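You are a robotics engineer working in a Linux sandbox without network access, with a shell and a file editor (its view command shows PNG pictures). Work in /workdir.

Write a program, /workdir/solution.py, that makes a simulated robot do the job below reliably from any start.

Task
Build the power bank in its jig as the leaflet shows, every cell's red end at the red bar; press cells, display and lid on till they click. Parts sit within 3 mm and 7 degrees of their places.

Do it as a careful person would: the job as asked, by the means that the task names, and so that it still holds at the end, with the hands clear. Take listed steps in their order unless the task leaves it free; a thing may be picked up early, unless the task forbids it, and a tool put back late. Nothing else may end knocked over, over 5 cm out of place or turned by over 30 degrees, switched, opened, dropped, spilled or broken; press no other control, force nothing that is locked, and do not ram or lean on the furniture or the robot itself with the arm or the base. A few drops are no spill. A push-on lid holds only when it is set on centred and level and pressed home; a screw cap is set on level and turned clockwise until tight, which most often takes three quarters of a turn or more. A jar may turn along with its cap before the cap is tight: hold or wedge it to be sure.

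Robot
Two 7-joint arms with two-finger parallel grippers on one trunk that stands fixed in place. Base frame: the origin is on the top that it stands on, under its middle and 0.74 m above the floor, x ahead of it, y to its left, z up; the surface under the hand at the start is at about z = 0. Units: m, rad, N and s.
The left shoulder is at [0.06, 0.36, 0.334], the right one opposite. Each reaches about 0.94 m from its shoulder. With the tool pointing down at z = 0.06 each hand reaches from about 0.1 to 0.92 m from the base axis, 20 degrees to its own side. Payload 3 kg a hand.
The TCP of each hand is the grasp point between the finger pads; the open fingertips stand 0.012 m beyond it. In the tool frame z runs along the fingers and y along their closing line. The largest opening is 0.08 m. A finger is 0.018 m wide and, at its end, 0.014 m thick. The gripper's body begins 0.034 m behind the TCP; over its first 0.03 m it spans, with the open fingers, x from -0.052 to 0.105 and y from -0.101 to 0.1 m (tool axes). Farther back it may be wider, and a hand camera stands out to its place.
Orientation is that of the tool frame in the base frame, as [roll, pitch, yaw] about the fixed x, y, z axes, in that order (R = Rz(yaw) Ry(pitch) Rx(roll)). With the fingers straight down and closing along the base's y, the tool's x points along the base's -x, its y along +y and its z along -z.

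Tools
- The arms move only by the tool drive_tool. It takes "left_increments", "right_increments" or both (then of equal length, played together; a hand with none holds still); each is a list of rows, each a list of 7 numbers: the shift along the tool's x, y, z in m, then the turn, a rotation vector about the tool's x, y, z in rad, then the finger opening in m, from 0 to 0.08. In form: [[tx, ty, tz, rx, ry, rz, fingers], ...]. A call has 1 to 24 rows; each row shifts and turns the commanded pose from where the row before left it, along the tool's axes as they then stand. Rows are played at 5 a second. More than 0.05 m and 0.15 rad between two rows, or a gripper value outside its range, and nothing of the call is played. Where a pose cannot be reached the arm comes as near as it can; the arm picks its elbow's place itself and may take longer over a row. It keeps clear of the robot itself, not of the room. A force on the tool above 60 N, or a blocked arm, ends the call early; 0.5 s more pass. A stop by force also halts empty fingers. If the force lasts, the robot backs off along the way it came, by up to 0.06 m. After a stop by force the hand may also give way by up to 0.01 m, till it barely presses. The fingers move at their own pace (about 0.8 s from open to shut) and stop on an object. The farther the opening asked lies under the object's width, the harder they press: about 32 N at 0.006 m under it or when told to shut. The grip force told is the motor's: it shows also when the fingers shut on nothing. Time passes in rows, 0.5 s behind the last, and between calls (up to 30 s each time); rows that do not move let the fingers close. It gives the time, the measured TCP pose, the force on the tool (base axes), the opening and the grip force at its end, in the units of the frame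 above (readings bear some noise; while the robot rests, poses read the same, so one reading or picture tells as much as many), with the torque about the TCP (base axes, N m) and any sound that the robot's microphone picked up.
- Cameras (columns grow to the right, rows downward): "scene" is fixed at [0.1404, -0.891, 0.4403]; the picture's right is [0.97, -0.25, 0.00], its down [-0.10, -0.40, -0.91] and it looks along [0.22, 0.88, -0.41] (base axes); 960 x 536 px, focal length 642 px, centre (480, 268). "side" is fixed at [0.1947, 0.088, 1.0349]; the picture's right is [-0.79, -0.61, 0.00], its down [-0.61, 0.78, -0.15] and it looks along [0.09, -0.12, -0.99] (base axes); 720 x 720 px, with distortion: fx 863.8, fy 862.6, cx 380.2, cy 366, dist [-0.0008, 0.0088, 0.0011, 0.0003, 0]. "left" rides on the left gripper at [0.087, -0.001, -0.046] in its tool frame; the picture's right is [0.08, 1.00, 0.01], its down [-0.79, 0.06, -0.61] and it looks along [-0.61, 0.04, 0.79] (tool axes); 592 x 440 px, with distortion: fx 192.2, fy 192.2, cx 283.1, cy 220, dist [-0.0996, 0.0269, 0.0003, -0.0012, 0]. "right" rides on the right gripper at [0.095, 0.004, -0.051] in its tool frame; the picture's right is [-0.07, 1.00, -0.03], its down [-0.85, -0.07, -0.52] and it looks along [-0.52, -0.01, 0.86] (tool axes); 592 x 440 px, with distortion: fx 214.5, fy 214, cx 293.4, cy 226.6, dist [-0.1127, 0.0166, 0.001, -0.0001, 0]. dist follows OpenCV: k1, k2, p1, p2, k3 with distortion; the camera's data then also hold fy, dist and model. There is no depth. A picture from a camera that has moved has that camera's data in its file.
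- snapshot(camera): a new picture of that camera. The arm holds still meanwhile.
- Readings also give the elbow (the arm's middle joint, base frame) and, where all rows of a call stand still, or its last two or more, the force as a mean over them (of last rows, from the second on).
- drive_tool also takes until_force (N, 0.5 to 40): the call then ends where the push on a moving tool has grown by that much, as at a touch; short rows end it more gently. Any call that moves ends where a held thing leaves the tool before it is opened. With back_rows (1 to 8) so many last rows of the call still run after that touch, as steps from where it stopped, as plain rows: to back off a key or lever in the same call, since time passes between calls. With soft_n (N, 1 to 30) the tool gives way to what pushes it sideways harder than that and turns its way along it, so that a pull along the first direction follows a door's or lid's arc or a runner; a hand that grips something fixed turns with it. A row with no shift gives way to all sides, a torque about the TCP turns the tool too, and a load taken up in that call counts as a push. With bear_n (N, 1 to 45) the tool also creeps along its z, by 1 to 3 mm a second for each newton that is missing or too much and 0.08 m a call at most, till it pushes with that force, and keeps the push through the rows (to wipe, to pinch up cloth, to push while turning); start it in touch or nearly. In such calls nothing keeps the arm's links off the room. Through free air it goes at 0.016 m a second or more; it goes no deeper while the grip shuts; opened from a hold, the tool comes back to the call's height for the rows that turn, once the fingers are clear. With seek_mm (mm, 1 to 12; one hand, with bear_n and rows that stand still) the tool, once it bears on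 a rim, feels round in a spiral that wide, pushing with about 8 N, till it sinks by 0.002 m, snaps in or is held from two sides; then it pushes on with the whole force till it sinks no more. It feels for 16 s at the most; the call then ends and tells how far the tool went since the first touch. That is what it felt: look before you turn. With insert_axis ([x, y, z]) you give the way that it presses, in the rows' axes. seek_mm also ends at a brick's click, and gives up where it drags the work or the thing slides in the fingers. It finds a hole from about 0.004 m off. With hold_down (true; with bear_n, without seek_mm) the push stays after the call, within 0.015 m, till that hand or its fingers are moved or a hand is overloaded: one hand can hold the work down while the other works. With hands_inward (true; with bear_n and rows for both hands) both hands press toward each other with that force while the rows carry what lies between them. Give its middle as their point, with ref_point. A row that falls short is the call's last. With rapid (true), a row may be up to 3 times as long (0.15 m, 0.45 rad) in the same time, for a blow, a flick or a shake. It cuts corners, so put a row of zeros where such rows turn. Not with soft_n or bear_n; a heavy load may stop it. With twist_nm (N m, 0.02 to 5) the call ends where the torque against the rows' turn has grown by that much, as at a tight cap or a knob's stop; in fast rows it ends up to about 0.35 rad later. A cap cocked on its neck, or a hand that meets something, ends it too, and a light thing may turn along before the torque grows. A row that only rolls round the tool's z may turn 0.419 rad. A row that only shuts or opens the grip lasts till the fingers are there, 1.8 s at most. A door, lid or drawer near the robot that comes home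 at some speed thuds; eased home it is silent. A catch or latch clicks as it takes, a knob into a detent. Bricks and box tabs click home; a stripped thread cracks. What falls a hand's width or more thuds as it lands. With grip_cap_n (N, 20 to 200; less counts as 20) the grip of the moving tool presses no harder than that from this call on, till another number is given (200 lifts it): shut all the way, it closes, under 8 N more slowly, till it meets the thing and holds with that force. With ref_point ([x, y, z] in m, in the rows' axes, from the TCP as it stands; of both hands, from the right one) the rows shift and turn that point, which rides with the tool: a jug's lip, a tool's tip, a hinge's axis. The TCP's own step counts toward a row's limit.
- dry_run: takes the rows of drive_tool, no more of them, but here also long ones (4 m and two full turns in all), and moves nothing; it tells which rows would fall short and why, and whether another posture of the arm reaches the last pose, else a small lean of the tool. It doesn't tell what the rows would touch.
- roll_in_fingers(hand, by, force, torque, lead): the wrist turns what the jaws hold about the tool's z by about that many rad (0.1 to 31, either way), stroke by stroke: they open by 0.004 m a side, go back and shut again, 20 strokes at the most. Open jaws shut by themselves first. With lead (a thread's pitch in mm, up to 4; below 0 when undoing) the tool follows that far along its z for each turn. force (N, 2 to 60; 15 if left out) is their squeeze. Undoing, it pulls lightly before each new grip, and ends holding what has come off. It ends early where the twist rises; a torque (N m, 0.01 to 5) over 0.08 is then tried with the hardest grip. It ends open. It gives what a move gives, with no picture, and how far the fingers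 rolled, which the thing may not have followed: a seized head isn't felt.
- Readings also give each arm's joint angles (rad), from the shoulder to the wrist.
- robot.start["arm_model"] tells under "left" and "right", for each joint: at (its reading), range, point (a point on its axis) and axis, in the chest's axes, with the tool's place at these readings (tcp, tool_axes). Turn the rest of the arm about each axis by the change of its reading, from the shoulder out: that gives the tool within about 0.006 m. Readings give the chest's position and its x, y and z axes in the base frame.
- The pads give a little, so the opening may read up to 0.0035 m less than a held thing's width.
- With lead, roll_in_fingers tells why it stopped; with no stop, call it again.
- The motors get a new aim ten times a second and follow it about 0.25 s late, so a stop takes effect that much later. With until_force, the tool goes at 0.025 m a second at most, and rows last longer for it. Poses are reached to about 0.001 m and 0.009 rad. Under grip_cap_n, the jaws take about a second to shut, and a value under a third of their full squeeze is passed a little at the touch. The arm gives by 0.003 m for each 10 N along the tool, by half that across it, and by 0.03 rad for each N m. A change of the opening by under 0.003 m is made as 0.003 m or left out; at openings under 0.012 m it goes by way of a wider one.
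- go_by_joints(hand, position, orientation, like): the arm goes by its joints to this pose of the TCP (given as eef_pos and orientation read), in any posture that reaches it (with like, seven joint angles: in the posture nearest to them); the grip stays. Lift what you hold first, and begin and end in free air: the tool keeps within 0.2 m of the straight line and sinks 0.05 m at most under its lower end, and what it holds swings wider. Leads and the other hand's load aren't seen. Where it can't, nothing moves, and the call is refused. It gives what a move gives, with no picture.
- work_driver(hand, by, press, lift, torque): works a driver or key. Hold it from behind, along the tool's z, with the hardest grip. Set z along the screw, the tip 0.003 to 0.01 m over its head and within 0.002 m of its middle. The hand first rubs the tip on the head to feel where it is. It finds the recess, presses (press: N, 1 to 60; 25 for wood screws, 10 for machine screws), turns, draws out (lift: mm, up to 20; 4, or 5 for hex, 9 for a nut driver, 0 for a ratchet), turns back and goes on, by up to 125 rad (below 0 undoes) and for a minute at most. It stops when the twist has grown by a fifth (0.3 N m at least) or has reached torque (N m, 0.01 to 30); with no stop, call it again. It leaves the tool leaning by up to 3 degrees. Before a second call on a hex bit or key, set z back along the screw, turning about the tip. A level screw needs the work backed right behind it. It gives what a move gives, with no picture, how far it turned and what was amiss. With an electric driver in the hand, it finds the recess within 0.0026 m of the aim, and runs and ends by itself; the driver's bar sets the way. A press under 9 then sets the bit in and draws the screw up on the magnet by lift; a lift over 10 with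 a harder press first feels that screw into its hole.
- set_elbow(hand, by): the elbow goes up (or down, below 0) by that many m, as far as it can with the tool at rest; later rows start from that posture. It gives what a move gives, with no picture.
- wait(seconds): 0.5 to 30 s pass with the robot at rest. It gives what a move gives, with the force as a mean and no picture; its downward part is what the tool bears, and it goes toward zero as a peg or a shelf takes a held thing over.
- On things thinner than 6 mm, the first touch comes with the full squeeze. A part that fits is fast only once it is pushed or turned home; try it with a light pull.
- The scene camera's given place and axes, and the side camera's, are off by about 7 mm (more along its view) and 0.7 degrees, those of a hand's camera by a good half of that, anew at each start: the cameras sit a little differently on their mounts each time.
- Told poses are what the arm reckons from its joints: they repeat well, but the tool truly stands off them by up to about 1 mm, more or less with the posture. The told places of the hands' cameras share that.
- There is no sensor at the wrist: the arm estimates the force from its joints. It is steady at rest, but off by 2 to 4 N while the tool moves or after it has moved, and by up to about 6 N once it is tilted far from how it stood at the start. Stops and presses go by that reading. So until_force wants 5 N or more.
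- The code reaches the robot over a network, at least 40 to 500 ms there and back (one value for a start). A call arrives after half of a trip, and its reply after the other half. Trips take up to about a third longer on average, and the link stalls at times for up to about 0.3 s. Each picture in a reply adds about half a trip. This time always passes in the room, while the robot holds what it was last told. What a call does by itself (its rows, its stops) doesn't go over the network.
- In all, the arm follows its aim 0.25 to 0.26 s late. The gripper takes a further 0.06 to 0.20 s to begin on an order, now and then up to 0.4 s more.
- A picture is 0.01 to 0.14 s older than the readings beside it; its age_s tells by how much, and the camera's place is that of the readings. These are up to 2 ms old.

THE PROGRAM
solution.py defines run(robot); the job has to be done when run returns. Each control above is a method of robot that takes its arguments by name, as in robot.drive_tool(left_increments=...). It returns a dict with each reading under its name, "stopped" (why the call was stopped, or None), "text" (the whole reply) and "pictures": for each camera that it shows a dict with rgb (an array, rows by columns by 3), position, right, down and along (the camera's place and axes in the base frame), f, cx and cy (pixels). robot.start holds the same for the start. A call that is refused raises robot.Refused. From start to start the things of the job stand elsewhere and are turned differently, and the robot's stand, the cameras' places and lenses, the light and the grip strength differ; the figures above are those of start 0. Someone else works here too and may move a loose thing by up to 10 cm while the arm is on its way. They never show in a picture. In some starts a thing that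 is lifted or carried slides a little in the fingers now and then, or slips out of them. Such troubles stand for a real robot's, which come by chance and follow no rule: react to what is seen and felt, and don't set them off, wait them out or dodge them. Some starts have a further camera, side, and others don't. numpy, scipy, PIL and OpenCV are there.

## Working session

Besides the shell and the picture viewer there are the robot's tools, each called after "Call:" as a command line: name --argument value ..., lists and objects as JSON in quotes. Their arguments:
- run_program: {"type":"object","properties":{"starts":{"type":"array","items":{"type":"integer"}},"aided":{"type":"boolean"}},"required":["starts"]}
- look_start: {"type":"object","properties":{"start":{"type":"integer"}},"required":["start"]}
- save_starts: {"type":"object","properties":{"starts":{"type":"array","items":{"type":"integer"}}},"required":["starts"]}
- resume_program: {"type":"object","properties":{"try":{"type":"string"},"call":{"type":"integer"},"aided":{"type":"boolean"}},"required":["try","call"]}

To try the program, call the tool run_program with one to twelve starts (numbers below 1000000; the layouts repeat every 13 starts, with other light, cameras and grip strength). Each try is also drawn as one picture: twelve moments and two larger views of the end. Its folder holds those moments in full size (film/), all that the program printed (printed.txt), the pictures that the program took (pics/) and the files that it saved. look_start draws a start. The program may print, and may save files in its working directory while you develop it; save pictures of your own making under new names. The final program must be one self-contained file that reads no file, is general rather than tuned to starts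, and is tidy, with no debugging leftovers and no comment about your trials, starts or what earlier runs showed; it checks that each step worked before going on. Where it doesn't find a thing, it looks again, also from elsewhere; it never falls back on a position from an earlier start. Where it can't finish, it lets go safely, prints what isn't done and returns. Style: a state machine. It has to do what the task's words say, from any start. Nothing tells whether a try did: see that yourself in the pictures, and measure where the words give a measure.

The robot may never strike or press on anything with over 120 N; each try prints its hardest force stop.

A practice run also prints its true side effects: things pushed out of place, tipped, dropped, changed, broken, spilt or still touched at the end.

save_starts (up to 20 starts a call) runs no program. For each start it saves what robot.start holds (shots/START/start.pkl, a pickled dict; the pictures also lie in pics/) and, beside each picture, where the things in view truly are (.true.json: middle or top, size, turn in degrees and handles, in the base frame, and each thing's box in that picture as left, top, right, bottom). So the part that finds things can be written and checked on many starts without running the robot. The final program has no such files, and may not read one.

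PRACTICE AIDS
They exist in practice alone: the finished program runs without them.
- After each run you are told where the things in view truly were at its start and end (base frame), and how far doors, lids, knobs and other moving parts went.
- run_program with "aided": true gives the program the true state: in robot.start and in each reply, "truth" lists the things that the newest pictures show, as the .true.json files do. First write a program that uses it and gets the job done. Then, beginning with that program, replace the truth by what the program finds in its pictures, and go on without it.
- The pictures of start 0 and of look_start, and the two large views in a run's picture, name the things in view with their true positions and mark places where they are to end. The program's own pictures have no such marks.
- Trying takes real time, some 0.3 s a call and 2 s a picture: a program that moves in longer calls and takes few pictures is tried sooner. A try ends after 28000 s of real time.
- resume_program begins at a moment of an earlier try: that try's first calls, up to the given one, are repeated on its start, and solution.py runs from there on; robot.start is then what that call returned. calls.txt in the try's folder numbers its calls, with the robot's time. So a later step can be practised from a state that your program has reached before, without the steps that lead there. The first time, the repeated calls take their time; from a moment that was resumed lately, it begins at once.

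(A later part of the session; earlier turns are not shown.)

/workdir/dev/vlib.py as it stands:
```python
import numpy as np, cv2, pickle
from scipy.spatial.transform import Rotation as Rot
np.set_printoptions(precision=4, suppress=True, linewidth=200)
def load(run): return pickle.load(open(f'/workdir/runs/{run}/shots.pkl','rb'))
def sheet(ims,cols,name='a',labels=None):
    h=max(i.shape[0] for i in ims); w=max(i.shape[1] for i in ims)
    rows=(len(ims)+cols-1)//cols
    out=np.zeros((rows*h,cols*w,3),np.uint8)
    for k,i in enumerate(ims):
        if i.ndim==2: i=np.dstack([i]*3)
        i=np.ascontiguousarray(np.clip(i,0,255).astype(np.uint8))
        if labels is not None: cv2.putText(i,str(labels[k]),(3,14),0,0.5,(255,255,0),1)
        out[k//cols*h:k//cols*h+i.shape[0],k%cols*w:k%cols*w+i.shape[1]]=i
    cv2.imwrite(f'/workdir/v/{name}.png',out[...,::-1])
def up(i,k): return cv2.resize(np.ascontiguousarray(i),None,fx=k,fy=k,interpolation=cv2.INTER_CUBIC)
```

Call:
run_program --starts '[0,1,2,3,5,6,7,8,9,10,11,12]' --aided true

```text
start 0: the program ran to its end; ended at 129 s after 71 calls; force stops 0; side effects: none; picture: runs/005_start0/film.png
truly, at the start (base frame, m): power bank shell middle [0.453, -0.061, 0.011], turned -91.0 degrees; red contact bar middle [0.451, 0.163, 0.012], turned -84.0 degrees; black contact bar middle [0.412, 0.158, 0.012], turned -84.0 degrees; power bank board middle [0.391, -0.222, 0.016], turned -84.0 degrees; port plate middle [0.264, -0.249, 0.014], turned 6.0 degrees; cell strap middle [0.325, -0.274, 0.012], turned -84.0 degrees; lamp reflector middle [0.248, -0.212, 0.009], turned 105.0 degrees; power button middle [0.35, -0.374, 0.007], turned 166.0 degrees; round cell middle [0.392, 0.309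, 0.009], turned -90.0 degrees; round cell middle [0.343, 0.151, 0.013], turned -84.0 degrees; round cell middle [0.402, 0.038, 0.009], turned 116.0 degrees; round cell middle [0.232, 0.288, 0.009], turned 134.0 degrees; round cell middle [0.245, 0.14, 0.013], turned -84.0 degrees; round cell middle [0.209, 0.057, 0.013], turned 17.0 degrees; charge display middle [0.344, -0.456, 0.005], turned 12.0 degrees; power bank lid middle [0.282, -0.073, 0.022], turned -166.0 degrees
truly, at the end (base frame, m): power bank shell middle [0.453, -0.061, 0.011], turned -91.0 degrees; red contact bar middle [0.451, 0.163, 0.012], turned -84.0 degrees; black contact bar middle [0.412, 0.158, 0.012], turned -84.0 degrees; power bank board middle [0.391, -0.222, 0.016], turned -84.0 degrees; port plate middle [0.264, -0.249, 0.014], turned 6.0 degrees; cell strap middle [0.325, -0.274, 0.012], turned -84.0 degrees; lamp reflector middle [0.248, -0.212, 0.009], turned 105.0 degrees; power button middle [0.35, -0.374, 0.007], turned 166.0 degrees; round cell middle [0.392, 0.309, 0.009], turned -90.0 degrees; round cell middle [0.343, 0.151, 0.013], turned -84.0 degrees; round cell middle [0.402, 0.038, 0.009], turned 116.0 degrees; round cell middle [0.232, 0.288, 0.009], turned 134.0 degrees; round cell middle [0.245, 0.14, 0.013], turned -84.0 degrees; round cell middle [0.209, 0.057, 0.013], turned 17.0 degrees; charge display middle [0.344, -0.456, 0.005], turned 12.0 degrees; power bank lid middle [0.282, -0.073, 0.022], turned -166.0 degrees

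start 1: the program ran to its end; ended at 109 s after 71 calls; force stops 0; side effects: none; picture: runs/005_start1/film.png
truly, at the start (base frame, m): power bank shell middle [0.413, -0.166, 0.006], turned -88.0 degrees; red contact bar middle [0.466, 0.049, 0.007], turned -87.0 degrees; black contact bar middle [0.425, 0.046, 0.007], turned -86.0 degrees; power bank board middle [0.381, -0.331, 0.011], turned -86.0 degrees; port plate middle [0.248, -0.352, 0.009], turned 4.0 degrees; cell strap middle [0.31, -0.382, 0.007], turned -86.0 degrees; lamp reflector middle [0.078, -0.225, 0.0], turned 49.0 degrees; power button middle [0.229, -0.523, 0.002], turned -3.0 degrees; round cell middle [0.255, 0.192, 0.004], turned 142.0 degrees; round cell middle [0.352, 0.042, 0.008], turned -86.0 degrees; round cell middle [0.481, -0.023, 0.008], turned -13.0 degrees; round cell middle [0.144, -0.067, 0.004], turned 138.0 degrees; round cell middle [0.249, 0.036, 0.008], turned -86.0 degrees; round cell middle [0.236, -0.043, 0.008], turned 105.0 degrees; charge display middle [0.228, -0.224, 0.0], turned -178.0 degrees; power bank lid middle [0.491, -0.469, 0.015], turned -7.0 degrees
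truly, at the end (base frame, m): power bank shell middle [0.413, -0.166, 0.006], turned -88.0 degrees; red contact bar middle [0.466, 0.049, 0.007], turned -87.0 degrees; black contact bar middle [0.425, 0.046, 0.007], turned -86.0 degrees; power bank board middle [0.381, -0.331, 0.011], turned -86.0 degrees; port plate middle [0.248, -0.352, 0.009], turned 4.0 degrees; cell strap middle [0.31, -0.382, 0.007], turned -86.0 degrees; lamp reflector middle [0.078, -0.225, 0.0], turned 49.0 degrees; power button middle [0.229, -0.523, 0.002], turned -3.0 degrees; round cell middle [0.255, 0.192, 0.004], turned 142.0 degrees; round cell middle [0.352, 0.042, 0.008], turned -86.0 degrees; round cell middle [0.481, -0.023, 0.008], turned -13.0 degrees; round cell middle [0.144, -0.067, 0.004], turned 138.0 degrees; round cell middle [0.249, 0.036, 0.008], turned -86.0 degrees; round cell middle [0.236, -0.043, 0.008], turned 105.0 degrees; charge display middle [0.228, -0.224, 0.0], turned -178.0 degrees; power bank lid middle [0.491, -0.469, 0.015], turned -7.0 degrees

start 2: the program ran to its end; ended at 110 s after 71 calls; force stops 1, the hardest at 80 N; side effects: none; picture: runs/005_start2/film.png
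truly, at the start (base frame, m): power bank shell middle [0.463, 0.022, 0.008], turned -101.0 degrees; red contact bar middle [0.515, 0.235, 0.009], turned -94.0 degrees; black contact bar middle [0.477, 0.238, 0.009], turned -94.0 degrees; power bank board middle [0.38, -0.129, 0.012], turned -100.0 degrees; port plate middle [0.256, -0.121, 0.011], turned -10.0 degrees; cell strap middle [0.306, -0.16, 0.009], turned -100.0 degrees; lamp reflector middle [0.408, -0.3, 0.002], turned 50.0 degrees; power button middle [0.124, -0.074, 0.003], turned 153.0 degrees; round cell middle [0.321, 0.386, 0.006], turned -108.0 degrees; round cell middle [0.41, 0.243, 0.01], turned -94.0 degrees; round cell middle [0.407, 0.193, 0.01], turned -94.0 degrees; round cell middle [0.159, 0.243, 0.006], turned 33.0 degrees; round cell middle [0.242, 0.22, 0.008], turned -75.0 degrees; round cell middle [0.214, 0.134, 0.006], turned -150.0 degrees; charge display middle [0.551, -0.24, 0.002], turned 17.0 degrees; power bank lid middle [0.317, -0.307, 0.013], turned 62.0 degrees
truly, at the end (base frame, m): power bank shell middle [0.463, 0.022, 0.008], turned -101.0 degrees; red contact bar middle [0.515, 0.235, 0.009], turned -94.0 degrees; black contact bar middle [0.477, 0.238, 0.009], turned -94.0 degrees; power bank board middle [0.38, -0.129, 0.012], turned -100.0 degrees; port plate middle [0.256, -0.121, 0.011], turned -10.0 degrees; cell strap middle [0.306, -0.16, 0.009], turned -100.0 degrees; lamp reflector middle [0.408, -0.3, 0.002], turned 50.0 degrees; power button middle [0.124, -0.074, 0.003], turned 153.0 degrees; round cell middle [0.321, 0.386, 0.006], turned -108.0 degrees; round cell middle [0.41, 0.243, 0.01], turned -94.0 degrees; round cell middle [0.407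, 0.193, 0.01], turned -94.0 degrees; round cell middle [0.159, 0.243, 0.006], turned 33.0 degrees; round cell middle [0.242, 0.22, 0.008], turned -75.0 degrees; round cell middle [0.214, 0.134, 0.006], turned -150.0 degrees; charge display middle [0.551, -0.24, 0.002], turned 17.0 degrees; power bank lid middle [0.317, -0.307, 0.013], turned 62.0 degrees
STOP stopped in row 8 (right hand): the force on the tool passed its limit at 80 N (the readings are from after the stop); the commanded pose is now the measured one
right 0.37 0.5 (array([0.0014, 0.0198, 0.0224]), array([-0.0424, -0.0564, -0.0109]))
left 0.5 0.0 (array([-0.0013,  0.0003, -0.0035]), array([ 0.0047, -0.0054, -0.0044]))

start 3: the program ran to its end; ended at 100 s after 71 calls; force stops 0; side effects: none; picture: runs/005_start3/film.png
truly, at the start (base frame, m): power bank shell middle [0.495, -0.02, 0.005], turned -89.0 degrees; red contact bar middle [0.504, 0.192, 0.006], turned -88.0 degrees; black contact bar middle [0.465, 0.19, 0.006], turned -88.0 degrees; power bank board middle [0.416, -0.187, 0.009], turned -88.0 degrees; port plate middle [0.288, -0.205, 0.008], turned 2.0 degrees; cell strap middle [0.346, -0.235, 0.006], turned -88.0 degrees; lamp reflector middle [0.204, -0.22, -0.001], turned 176.0 degrees; power button middle [0.346, -0.39, 0.0], turned -94.0 degrees; round cell middle [0.393, 0.24, 0.007], turned -88.0 degrees; round cell middle [0.395, 0.188, 0.007], turned -88.0 degrees; round cell middle [0.53, 0.125, 0.006], turned 160.0 degrees; round cell middle [0.2, 0.267, 0.003], turned 152.0 degrees; round cell middle [0.134, 0.081, 0.003], turned 13.0 degrees; round cell middle [0.324, 0.11, 0.007], turned 90.0 degrees; charge display middle [0.411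, -0.145, 0.0], turned -85.0 degrees; power bank lid middle [0.499, -0.229, 0.019], turned -88.0 degrees
truly, at the end (base frame, m): power bank shell middle [0.495, -0.02, 0.005], turned -89.0 degrees; red contact bar middle [0.504, 0.192, 0.006], turned -88.0 degrees; black contact bar middle [0.465, 0.19, 0.006], turned -88.0 degrees; power bank board middle [0.416, -0.187, 0.009], turned -88.0 degrees; port plate middle [0.288, -0.205, 0.008], turned 2.0 degrees; cell strap middle [0.346, -0.235, 0.006], turned -88.0 degrees; lamp reflector middle [0.204, -0.22, -0.001], turned 176.0 degrees; power button middle [0.346, -0.39, 0.0], turned -94.0 degrees; round cell middle [0.393, 0.24, 0.007], turned -88.0 degrees; round cell middle [0.395, 0.188, 0.007], turned -88.0 degrees; round cell middle [0.53, 0.125, 0.006], turned 160.0 degrees; round cell middle [0.2, 0.267, 0.003], turned 152.0 degrees; round cell middle [0.134, 0.081, 0.003], turned 13.0 degrees; round cell middle [0.324, 0.11, 0.007], turned 90.0 degrees; charge display middle [0.411, -0.145, 0.0], turned -85.0 degrees; power bank lid middle [0.499, -0.229, 0.019], turned -88.0 degrees

start 5: the program ran to its end; ended at 97 s after 71 calls; force stops 1, the hardest at 102 N; side effects: none; picture: runs/005_start5/film.png
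truly, at the start (base frame, m): power bank shell middle [0.447, 0.035, 0.003], turned -90.0 degrees; red contact bar middle [0.463, 0.232, 0.004], turned -89.0 degrees; black contact bar middle [0.425, 0.232, 0.004], turned -89.0 degrees; power bank board middle [0.369, -0.146, 0.008], turned -89.0 degrees; port plate middle [0.245, -0.16, 0.006], turned 1.0 degrees; cell strap middle [0.301, -0.19, 0.004], turned -89.0 degrees; lamp reflector middle [0.147, -0.118, -0.003], turned 91.0 degrees; power button middle [0.213, -0.077, -0.001], turned 84.0 degrees; round cell middle [0.318, 0.368, 0.001], turned 147.0 degrees; round cell middle [0.358, 0.231, 0.005], turned -89.0 degrees; round cell middle [0.338, 0.141, 0.003], turned -115.0 degrees; round cell middle [0.181, 0.272, 0.001], turned 61.0 degrees; round cell middle [0.066, 0.14, 0.001], turned -91.0 degrees; round cell middle [0.164, 0.041, 0.001], turned 68.0 degrees; charge display middle [0.368, -0.072, -0.003], turned -166.0 degrees; power bank lid middle [0.395, -0.324, 0.008], turned 145.0 degrees
truly, at the end (base frame, m): power bank shell middle [0.447, 0.035, 0.003], turned -90.0 degrees; red contact bar middle [0.463, 0.232, 0.004], turned -89.0 degrees; black contact bar middle [0.425, 0.232, 0.004], turned -89.0 degrees; power bank board middle [0.369, -0.146, 0.008], turned -89.0 degrees; port plate middle [0.245, -0.16, 0.006], turned 1.0 degrees; cell strap middle [0.301, -0.19, 0.004], turned -89.0 degrees; lamp reflector middle [0.147, -0.118, -0.003], turned 91.0 degrees; power button middle [0.213, -0.077, -0.001], turned 84.0 degrees; round cell middle [0.318, 0.368, 0.001], turned 147.0 degrees; round cell middle [0.358, 0.231, 0.005], turned -89.0 degrees; round cell middle [0.338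, 0.141, 0.003], turned -115.0 degrees; round cell middle [0.181, 0.272, 0.001], turned 61.0 degrees; round cell middle [0.066, 0.14, 0.001], turned -91.0 degrees; round cell middle [0.164, 0.041, 0.001], turned 68.0 degrees; charge display middle [0.368, -0.072, -0.003], turned -166.0 degrees; power bank lid middle [0.395, -0.324, 0.008], turned 145.0 degrees
STOP stopped in row 7 (right hand): the force on the tool passed its limit at 102 N (the readings are from after the stop); the commanded pose is now the measured one
right 0.37 0.5 (array([0.0021, 0.0197, 0.0208]), array([-0.0107, -0.059 , -0.0009]))

start 6: the program ran to its end; ended at 105 s after 71 calls; force stops 0; side effects: none; picture: runs/005_start6/film.png
truly, at the start (base frame, m): power bank shell middle [0.446, -0.065, 0.002], turned -98.0 degrees; red contact bar middle [0.462, 0.194, 0.003], turned -102.0 degrees; black contact bar middle [0.421, 0.203, 0.003], turned -102.0 degrees; power bank board middle [0.354, -0.207, 0.007], turned -97.0 degrees; port plate middle [0.217, -0.204, 0.005], turned -7.0 degrees; cell strap middle [0.273, -0.245, 0.003], turned -97.0 degrees; lamp reflector middle [0.31, -0.155, 0.004], turned 81.0 degrees; power button middle [0.158, -0.399, -0.003], turned -121.0 degrees; round cell middle [0.313, 0.281, 0.004], turned 170.0 degrees; round cell middle [0.349, 0.218, 0.004], turned -102.0 degrees; round cell middle [0.406, 0.041, 0.0], turned 153.0 degrees; round cell middle [0.287, 0.324, 0.003], turned 20.0 degrees; round cell middle [0.172, 0.245, 0.002], turned 84.0 degrees; round cell middle [0.186, 0.128, 0.0], turned 127.0 degrees; charge display middle [0.13, -0.055, -0.005], turned 85.0 degrees; power bank lid middle [0.374,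 -0.397, 0.011], turned 71.0 degrees
truly, at the end (base frame, m): power bank shell middle [0.446, -0.065, 0.002], turned -98.0 degrees; red contact bar middle [0.462, 0.194, 0.003], turned -102.0 degrees; black contact bar middle [0.421, 0.203, 0.003], turned -102.0 degrees; power bank board middle [0.354, -0.207, 0.007], turned -97.0 degrees; port plate middle [0.217, -0.204, 0.005], turned -7.0 degrees; cell strap middle [0.273, -0.245, 0.003], turned -97.0 degrees; lamp reflector middle [0.31, -0.155, 0.004], turned 81.0 degrees; power button middle [0.158, -0.399, -0.003], turned -121.0 degrees; round cell middle [0.313, 0.281, 0.004], turned 170.0 degrees; round cell middle [0.349, 0.218, 0.004], turned -102.0 degrees; round cell middle [0.406, 0.041, 0.0], turned 153.0 degrees; round cell middle [0.287, 0.324, 0.003], turned 20.0 degrees; round cell middle [0.172, 0.245, 0.002], turned 84.0 degrees; round cell middle [0.186, 0.128, 0.0], turned 127.0 degrees; charge display middle [0.13, -0.055, -0.005], turned 85.0 degrees; power bank lid middle [0.374, -0.397, 0.011], turned 71.0 degrees

start 7: the program ran to its end; ended at 103 s after 71 calls; force stops 0; side effects: none; picture: runs/005_start7/film.png
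truly, at the start (base frame, m): power bank shell middle [0.458, -0.008, 0.003], turned -104.0 degrees; red contact bar middle [0.491, 0.195, 0.004], turned -87.0 degrees; black contact bar middle [0.453, 0.194, 0.004], turned -87.0 degrees; power bank board middle [0.357, -0.197, 0.007], turned -84.0 degrees; port plate middle [0.236, -0.223, 0.006], turned 6.0 degrees; cell strap middle [0.294, -0.247, 0.004], turned -84.0 degrees; lamp reflector middle [0.249, -0.028, -0.003], turned 29.0 degrees; power button middle [0.203, -0.103, -0.001], turned 59.0 degrees; round cell middle [0.299, 0.299, 0.001], turned 114.0 degrees; round cell middle [0.386, 0.191, 0.005], turned -87.0 degrees; round cell middle [0.353, 0.11, 0.004], turned -54.0 degrees; round cell middle [0.178, 0.232, 0.001], turned 135.0 degrees; round cell middle [0.291, 0.187, 0.005], turned -87.0 degrees; round cell middle [0.195, 0.055, 0.001], turned -66.0 degrees; charge display middle [0.212, -0.371, -0.003], turned 118.0 degrees; power bank lid middle [0.439, -0.231, 0.016], turned -84.0 degrees
truly, at the end (base frame, m): power bank shell middle [0.458, -0.008, 0.003], turned -104.0 degrees; red contact bar middle [0.491, 0.195, 0.004], turned -87.0 degrees; black contact bar middle [0.453, 0.194, 0.004], turned -87.0 degrees; power bank board middle [0.357, -0.197, 0.007], turned -84.0 degrees; port plate middle [0.236, -0.223, 0.006], turned 6.0 degrees; cell strap middle [0.294, -0.247, 0.004], turned -84.0 degrees; lamp reflector middle [0.249, -0.028, -0.003], turned 29.0 degrees; power button middle [0.203, -0.103, -0.001], turned 59.0 degrees; round cell middle [0.299, 0.299, 0.001], turned 114.0 degrees; round cell middle [0.386, 0.191, 0.005], turned -87.0 degrees; round cell middle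 [0.353, 0.11, 0.004], turned -54.0 degrees; round cell middle [0.178, 0.232, 0.001], turned 135.0 degrees; round cell middle [0.291, 0.187, 0.005], turned -87.0 degrees; round cell middle [0.195, 0.055, 0.001], turned -66.0 degrees; charge display middle [0.212, -0.371, -0.003], turned 118.0 degrees; power bank lid middle [0.439, -0.231, 0.016], turned -84.0 degrees

start 8: the program ran to its end; ended at 89 s after 71 calls; force stops 0; side effects: none; picture: runs/005_start8/film.png
truly, at the start (base frame, m): power bank shell middle [0.457, -0.075, 0.008], turned -90.0 degrees; red contact bar middle [0.525, 0.123, 0.009], turned -95.0 degrees; black contact bar middle [0.483, 0.127, 0.009], turned -95.0 degrees; power bank board middle [0.383, -0.238, 0.013], turned -95.0 degrees; port plate middle [0.245, -0.24, 0.011], turned -5.0 degrees; cell strap middle [0.303, -0.279, 0.009], turned -95.0 degrees; lamp reflector middle [0.434, -0.415, 0.001], turned -93.0 degrees; power button middle [0.548, -0.295, 0.003], turned -126.0 degrees; round cell middle [0.467, 0.279, 0.005], turned 49.0 degrees; round cell middle [0.409, 0.134, 0.01], turned -95.0 degrees; round cell middle [0.404, 0.079, 0.01], turned -95.0 degrees; round cell middle [0.337, 0.289, 0.005], turned -75.0 degrees; round cell middle [0.123, 0.15, 0.005], turned 18.0 degrees; round cell middle [0.187, 0.078, 0.005], turned 16.0 degrees; power bank lid middle [0.26, -0.411, 0.014], turned -57.0 degrees; leaflet middle [0.643, 0.011, 0.129], turned -94.0 degrees
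truly, at the end (base frame, m): power bank shell middle [0.457, -0.075, 0.008], turned -90.0 degrees; red contact bar middle [0.525, 0.123, 0.009], turned -95.0 degrees; black contact bar middle [0.483, 0.127, 0.009], turned -95.0 degrees; power bank board middle [0.383, -0.238, 0.013], turned -95.0 degrees; port plate middle [0.245, -0.24, 0.011], turned -5.0 degrees; cell strap middle [0.303, -0.279, 0.009], turned -95.0 degrees; lamp reflector middle [0.434, -0.415, 0.001], turned -93.0 degrees; power button middle [0.548, -0.295, 0.003], turned -126.0 degrees; round cell middle [0.467, 0.279, 0.005], turned 49.0 degrees; round cell middle [0.409, 0.134, 0.01], turned -95.0 degrees; round cell middle [0.404, 0.079, 0.01], turned -95.0 degrees; round cell middle [0.337, 0.289, 0.005], turned -75.0 degrees; round cell middle [0.123, 0.15, 0.005], turned 18.0 degrees; round cell middle [0.187, 0.078, 0.005], turned 16.0 degrees; power bank lid middle [0.26, -0.411, 0.014], turned -57.0 degrees; camera ring middle [0.423, 0.405, 0.009], turned -95.0 degrees

start 9: the program ran to its end; ended at 96 s after 71 calls; force stops 0; side effects: none; picture: runs/005_start9/film.png
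truly, at the start (base frame, m): power bank shell middle [0.156, 0.014, 0.008], turned 102.0 degrees; red contact bar middle [0.447, 0.232, 0.009], turned -86.0 degrees; black contact bar middle [0.408, 0.229, 0.009], turned -86.0 degrees; power bank board middle [0.374, -0.151, 0.013], turned -86.0 degrees; port plate middle [0.249, -0.173, 0.011], turned 4.0 degrees; cell strap middle [0.308, -0.2, 0.009], turned -86.0 degrees; lamp reflector middle [0.4, -0.34, 0.002], turned -114.0 degrees; power button middle [0.392, 0.076, 0.004], turned 106.0 degrees; round cell middle [0.389, 0.372, 0.006], turned -42.0 degrees; round cell middle [0.34, 0.224, 0.01], turned -86.0 degrees; round cell middle [0.333, 0.152, 0.01], turned 96.0 degrees; round cell middle [0.278, 0.373, 0.006], turned -43.0 degrees; round cell middle [0.143, 0.2, 0.006], turned -167.0 degrees; round cell middle [0.247, 0.166, 0.01], turned -86.0 degrees; charge display middle [0.181, -0.285, 0.002], turned 130.0 degrees; power bank lid middle [0.461, -0.285, 0.017], turned 10.0 degrees
truly, at the end (base frame, m): power bank shell middle [0.156, 0.014, 0.008], turned 102.0 degrees; red contact bar middle [0.447, 0.232, 0.009], turned -86.0 degrees; black contact bar middle [0.408, 0.229, 0.009], turned -86.0 degrees; power bank board middle [0.374, -0.151, 0.013], turned -86.0 degrees; port plate middle [0.249, -0.173, 0.011], turned 4.0 degrees; cell strap middle [0.308, -0.2, 0.009], turned -86.0 degrees; lamp reflector middle [0.4, -0.34, 0.002], turned -114.0 degrees; power button middle [0.392, 0.076, 0.004], turned 106.0 degrees; round cell middle [0.389, 0.372, 0.006], turned -42.0 degrees; round cell middle [0.34, 0.224, 0.01], turned -86.0 degrees; round cell middle [0.333, 0.152, 0.01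], turned 96.0 degrees; round cell middle [0.278, 0.373, 0.006], turned -43.0 degrees; round cell middle [0.143, 0.2, 0.006], turned -167.0 degrees; round cell middle [0.247, 0.166, 0.01], turned -86.0 degrees; charge display middle [0.181, -0.285, 0.002], turned 130.0 degrees; power bank lid middle [0.461, -0.285, 0.017], turned 10.0 degrees

start 10: the program ran to its end; ended at 124 s after 71 calls; force stops 0; side effects: none; picture: runs/005_start10/film.png
truly, at the start (base frame, m): power bank shell middle [0.381, -0.033, 0.004], turned -98.0 degrees; red contact bar middle [0.409, 0.242, 0.005], turned -85.0 degrees; black contact bar middle [0.367, 0.239, 0.005], turned -85.0 degrees; power bank board middle [0.309, -0.19, 0.009], turned -95.0 degrees; port plate middle [0.172, -0.191, 0.007], turned -5.0 degrees; cell strap middle [0.229, -0.226, 0.005], turned -95.0 degrees; lamp reflector middle [0.12, -0.1, -0.002], turned -158.0 degrees; power button middle [0.114, -0.175, -0.001], turned 12.0 degrees; round cell middle [0.289, 0.288, 0.006], turned -85.0 degrees; round cell middle [0.294, 0.234, 0.006], turned -85.0 degrees; round cell middle [0.298, 0.179, 0.006], turned -85.0 degrees; round cell middle [0.21, 0.379, 0.002], turned 127.0 degrees; round cell middle [0.076, 0.2, 0.002], turned -133.0 degrees; round cell middle [0.18, 0.078, 0.002], turned 176.0 degrees; charge display middle [0.486, -0.3, -0.002], turned -82.0 degrees; power bank lid middle [0.299, -0.364, 0.01], turned -24.0 degrees
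truly, at the end (base frame, m): power bank shell middle [0.381, -0.033, 0.004], turned -98.0 degrees; red contact bar middle [0.409, 0.242, 0.005], turned -85.0 degrees; black contact bar middle [0.367, 0.239, 0.005], turned -85.0 degrees; power bank board middle [0.309, -0.19, 0.009], turned -95.0 degrees; port plate middle [0.172, -0.191, 0.007], turned -5.0 degrees; cell strap middle [0.229, -0.226, 0.005], turned -95.0 degrees; lamp reflector middle [0.12, -0.1, -0.002], turned -158.0 degrees; power button middle [0.114, -0.175, -0.001], turned 12.0 degrees; round cell middle [0.289, 0.288, 0.006], turned -85.0 degrees; round cell middle [0.294, 0.234, 0.006], turned -85.0 degrees; round cell middle [0.298, 0.179, 0.006], turned -85.0 degrees; round cell middle [0.21, 0.379, 0.002], turned 127.0 degrees; round cell middle [0.076, 0.2, 0.002], turned -133.0 degrees; round cell middle [0.18, 0.078, 0.002], turned 176.0 degrees; charge display middle [0.486, -0.3, -0.002], turned -82.0 degrees; power bank lid middle [0.299, -0.364, 0.01], turned -24.0 degrees

start 11: the program ran to its end; ended at 89 s after 71 calls; force stops 0; side effects: none; picture: runs/005_start11/film.png
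truly, at the start (base frame, m): power bank shell middle [0.397, 0.016, 0.005], turned -94.0 degrees; red contact bar middle [0.463, 0.221, 0.006], turned -88.0 degrees; black contact bar middle [0.424, 0.22, 0.006], turned -88.0 degrees; power bank board middle [0.371, -0.157, 0.01], turned -88.0 degrees; port plate middle [0.244, -0.174, 0.008], turned 2.0 degrees; cell strap middle [0.302, -0.204, 0.006], turned -88.0 degrees; lamp reflector middle [0.163, 0.02, -0.001], turned 74.0 degrees; power button middle [0.323, -0.316, 0.001], turned -66.0 degrees; round cell middle [0.449, 0.36, 0.003], turned -162.0 degrees; round cell middle [0.355, 0.219, 0.007], turned -88.0 degrees; round cell middle [0.356, 0.168, 0.007], turned -88.0 degrees; round cell middle [0.29, 0.291, 0.007], turned 5.0 degrees; round cell middle [0.112, 0.11, 0.003], turned -16.0 degrees; round cell middle [0.258, 0.165, 0.007], turned -88.0 degrees; charge display middle [0.362, -0.353, -0.001], turned -120.0 degrees; power bank lid middle [0.453, -0.199, 0.019], turned -88.0 degrees
truly, at the end (base frame, m): power bank shell middle [0.397, 0.016, 0.005], turned -94.0 degrees; red contact bar middle [0.463, 0.221, 0.006], turned -88.0 degrees; black contact bar middle [0.424, 0.22, 0.006], turned -88.0 degrees; power bank board middle [0.371, -0.157, 0.01], turned -88.0 degrees; port plate middle [0.244, -0.174, 0.008], turned 2.0 degrees; cell strap middle [0.302, -0.204, 0.006], turned -88.0 degrees; lamp reflector middle [0.163, 0.02, -0.001], turned 74.0 degrees; power button middle [0.323, -0.316, 0.001], turned -66.0 degrees; round cell middle [0.449, 0.36, 0.003], turned -162.0 degrees; round cell middle [0.355, 0.219, 0.007], turned -88.0 degrees; round cell middle [0.356,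 0.168, 0.007], turned -88.0 degrees; round cell middle [0.29, 0.291, 0.007], turned 5.0 degrees; round cell middle [0.112, 0.11, 0.003], turned -16.0 degrees; round cell middle [0.258, 0.165, 0.007], turned -88.0 degrees; charge display middle [0.362, -0.353, -0.001], turned -120.0 degrees; power bank lid middle [0.453, -0.199, 0.019], turned -88.0 degrees
right 0.37 0.5 (array([ 0.0022, -0.0014,  0.0039]), array([-0.0224, -0.0239,  0.0028]))

start 12: the program ran to its end; ended at 88 s after 71 calls; force stops 0; side effects: none; picture: runs/005_start12/film.png
truly, at the start (base frame, m): power bank shell middle [0.424, -0.042, 0.009], turned -93.0 degrees; red contact bar middle [0.398, 0.198, 0.01], turned -81.0 degrees; black contact bar middle [0.359, 0.192, 0.01], turned -81.0 degrees; power bank board middle [0.391, -0.264, 0.014], turned -82.0 degrees; port plate middle [0.267, -0.294, 0.012], turned 8.0 degrees; cell strap middle [0.328, -0.317, 0.01], turned -82.0 degrees; lamp reflector middle [0.353, -0.44, 0.003], turned 93.0 degrees; power button middle [0.171, -0.243, 0.005], turned -107.0 degrees; round cell middle [0.284, 0.233, 0.011], turned -81.0 degrees; round cell middle [0.291, 0.182, 0.011], turned -81.0 degrees; round cell middle [0.234, 0.121, 0.011], turned 91.0 degrees; round cell middle [0.187, 0.218, 0.011], turned -81.0 degrees; round cell middle [0.092, 0.105, 0.007], turned -132.0 degrees; round cell middle [0.18, -0.154, 0.007], turned 156.0 degrees; charge display middle [0.335, -0.242, 0.007], turned 34.0 degrees; power bank lid middle [0.521, -0.371, 0.015], turned 7.0 degrees
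truly, at the end (base frame, m): power bank shell middle [0.424, -0.042, 0.009], turned -93.0 degrees; red contact bar middle [0.398, 0.198, 0.01], turned -81.0 degrees; black contact bar middle [0.359, 0.192, 0.01], turned -81.0 degrees; power bank board middle [0.391, -0.264, 0.014], turned -82.0 degrees; port plate middle [0.267, -0.294, 0.012], turned 8.0 degrees; cell strap middle [0.328, -0.317, 0.01], turned -82.0 degrees; lamp reflector middle [0.353, -0.44, 0.003], turned 93.0 degrees; power button middle [0.171, -0.243, 0.005], turned -107.0 degrees; round cell middle [0.284, 0.233, 0.011], turned -81.0 degrees; round cell middle [0.291, 0.182, 0.011], turned -81.0 degrees; round cell middle [0.234, 0.121, 0.011], turned 91.0 degrees; round cell middle [0.187, 0.218, 0.011], turned -81.0 degrees; round cell middle [0.092, 0.105, 0.007], turned -132.0 degrees; round cell middle [0.18, -0.154, 0.007], turned 156.0 degrees; charge display middle [0.335, -0.242, 0.007], turned 34.0 degrees; power bank lid middle [0.521, -0.371, 0.015], turned 7.0 degrees
```

```bash
cd /workdir
cd dev; python3 -c "
from vlib import *
ims=[];L=[]
for s in (2,5,11,1,12,9):
    S=load(f'005_start{s}'); ims+=[S[1]['rgb'][::-1,::-1]]; L.append(s)
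for s,i in ((6,6),(10,8),(3,13)):
    S=load(f'005_start{s}'); ims+=[S[i]['rgb'][::-1,::-1]]; L.append((s,i))
sheet(ims,3,labels=L)
"
```

```text
(no output)
```

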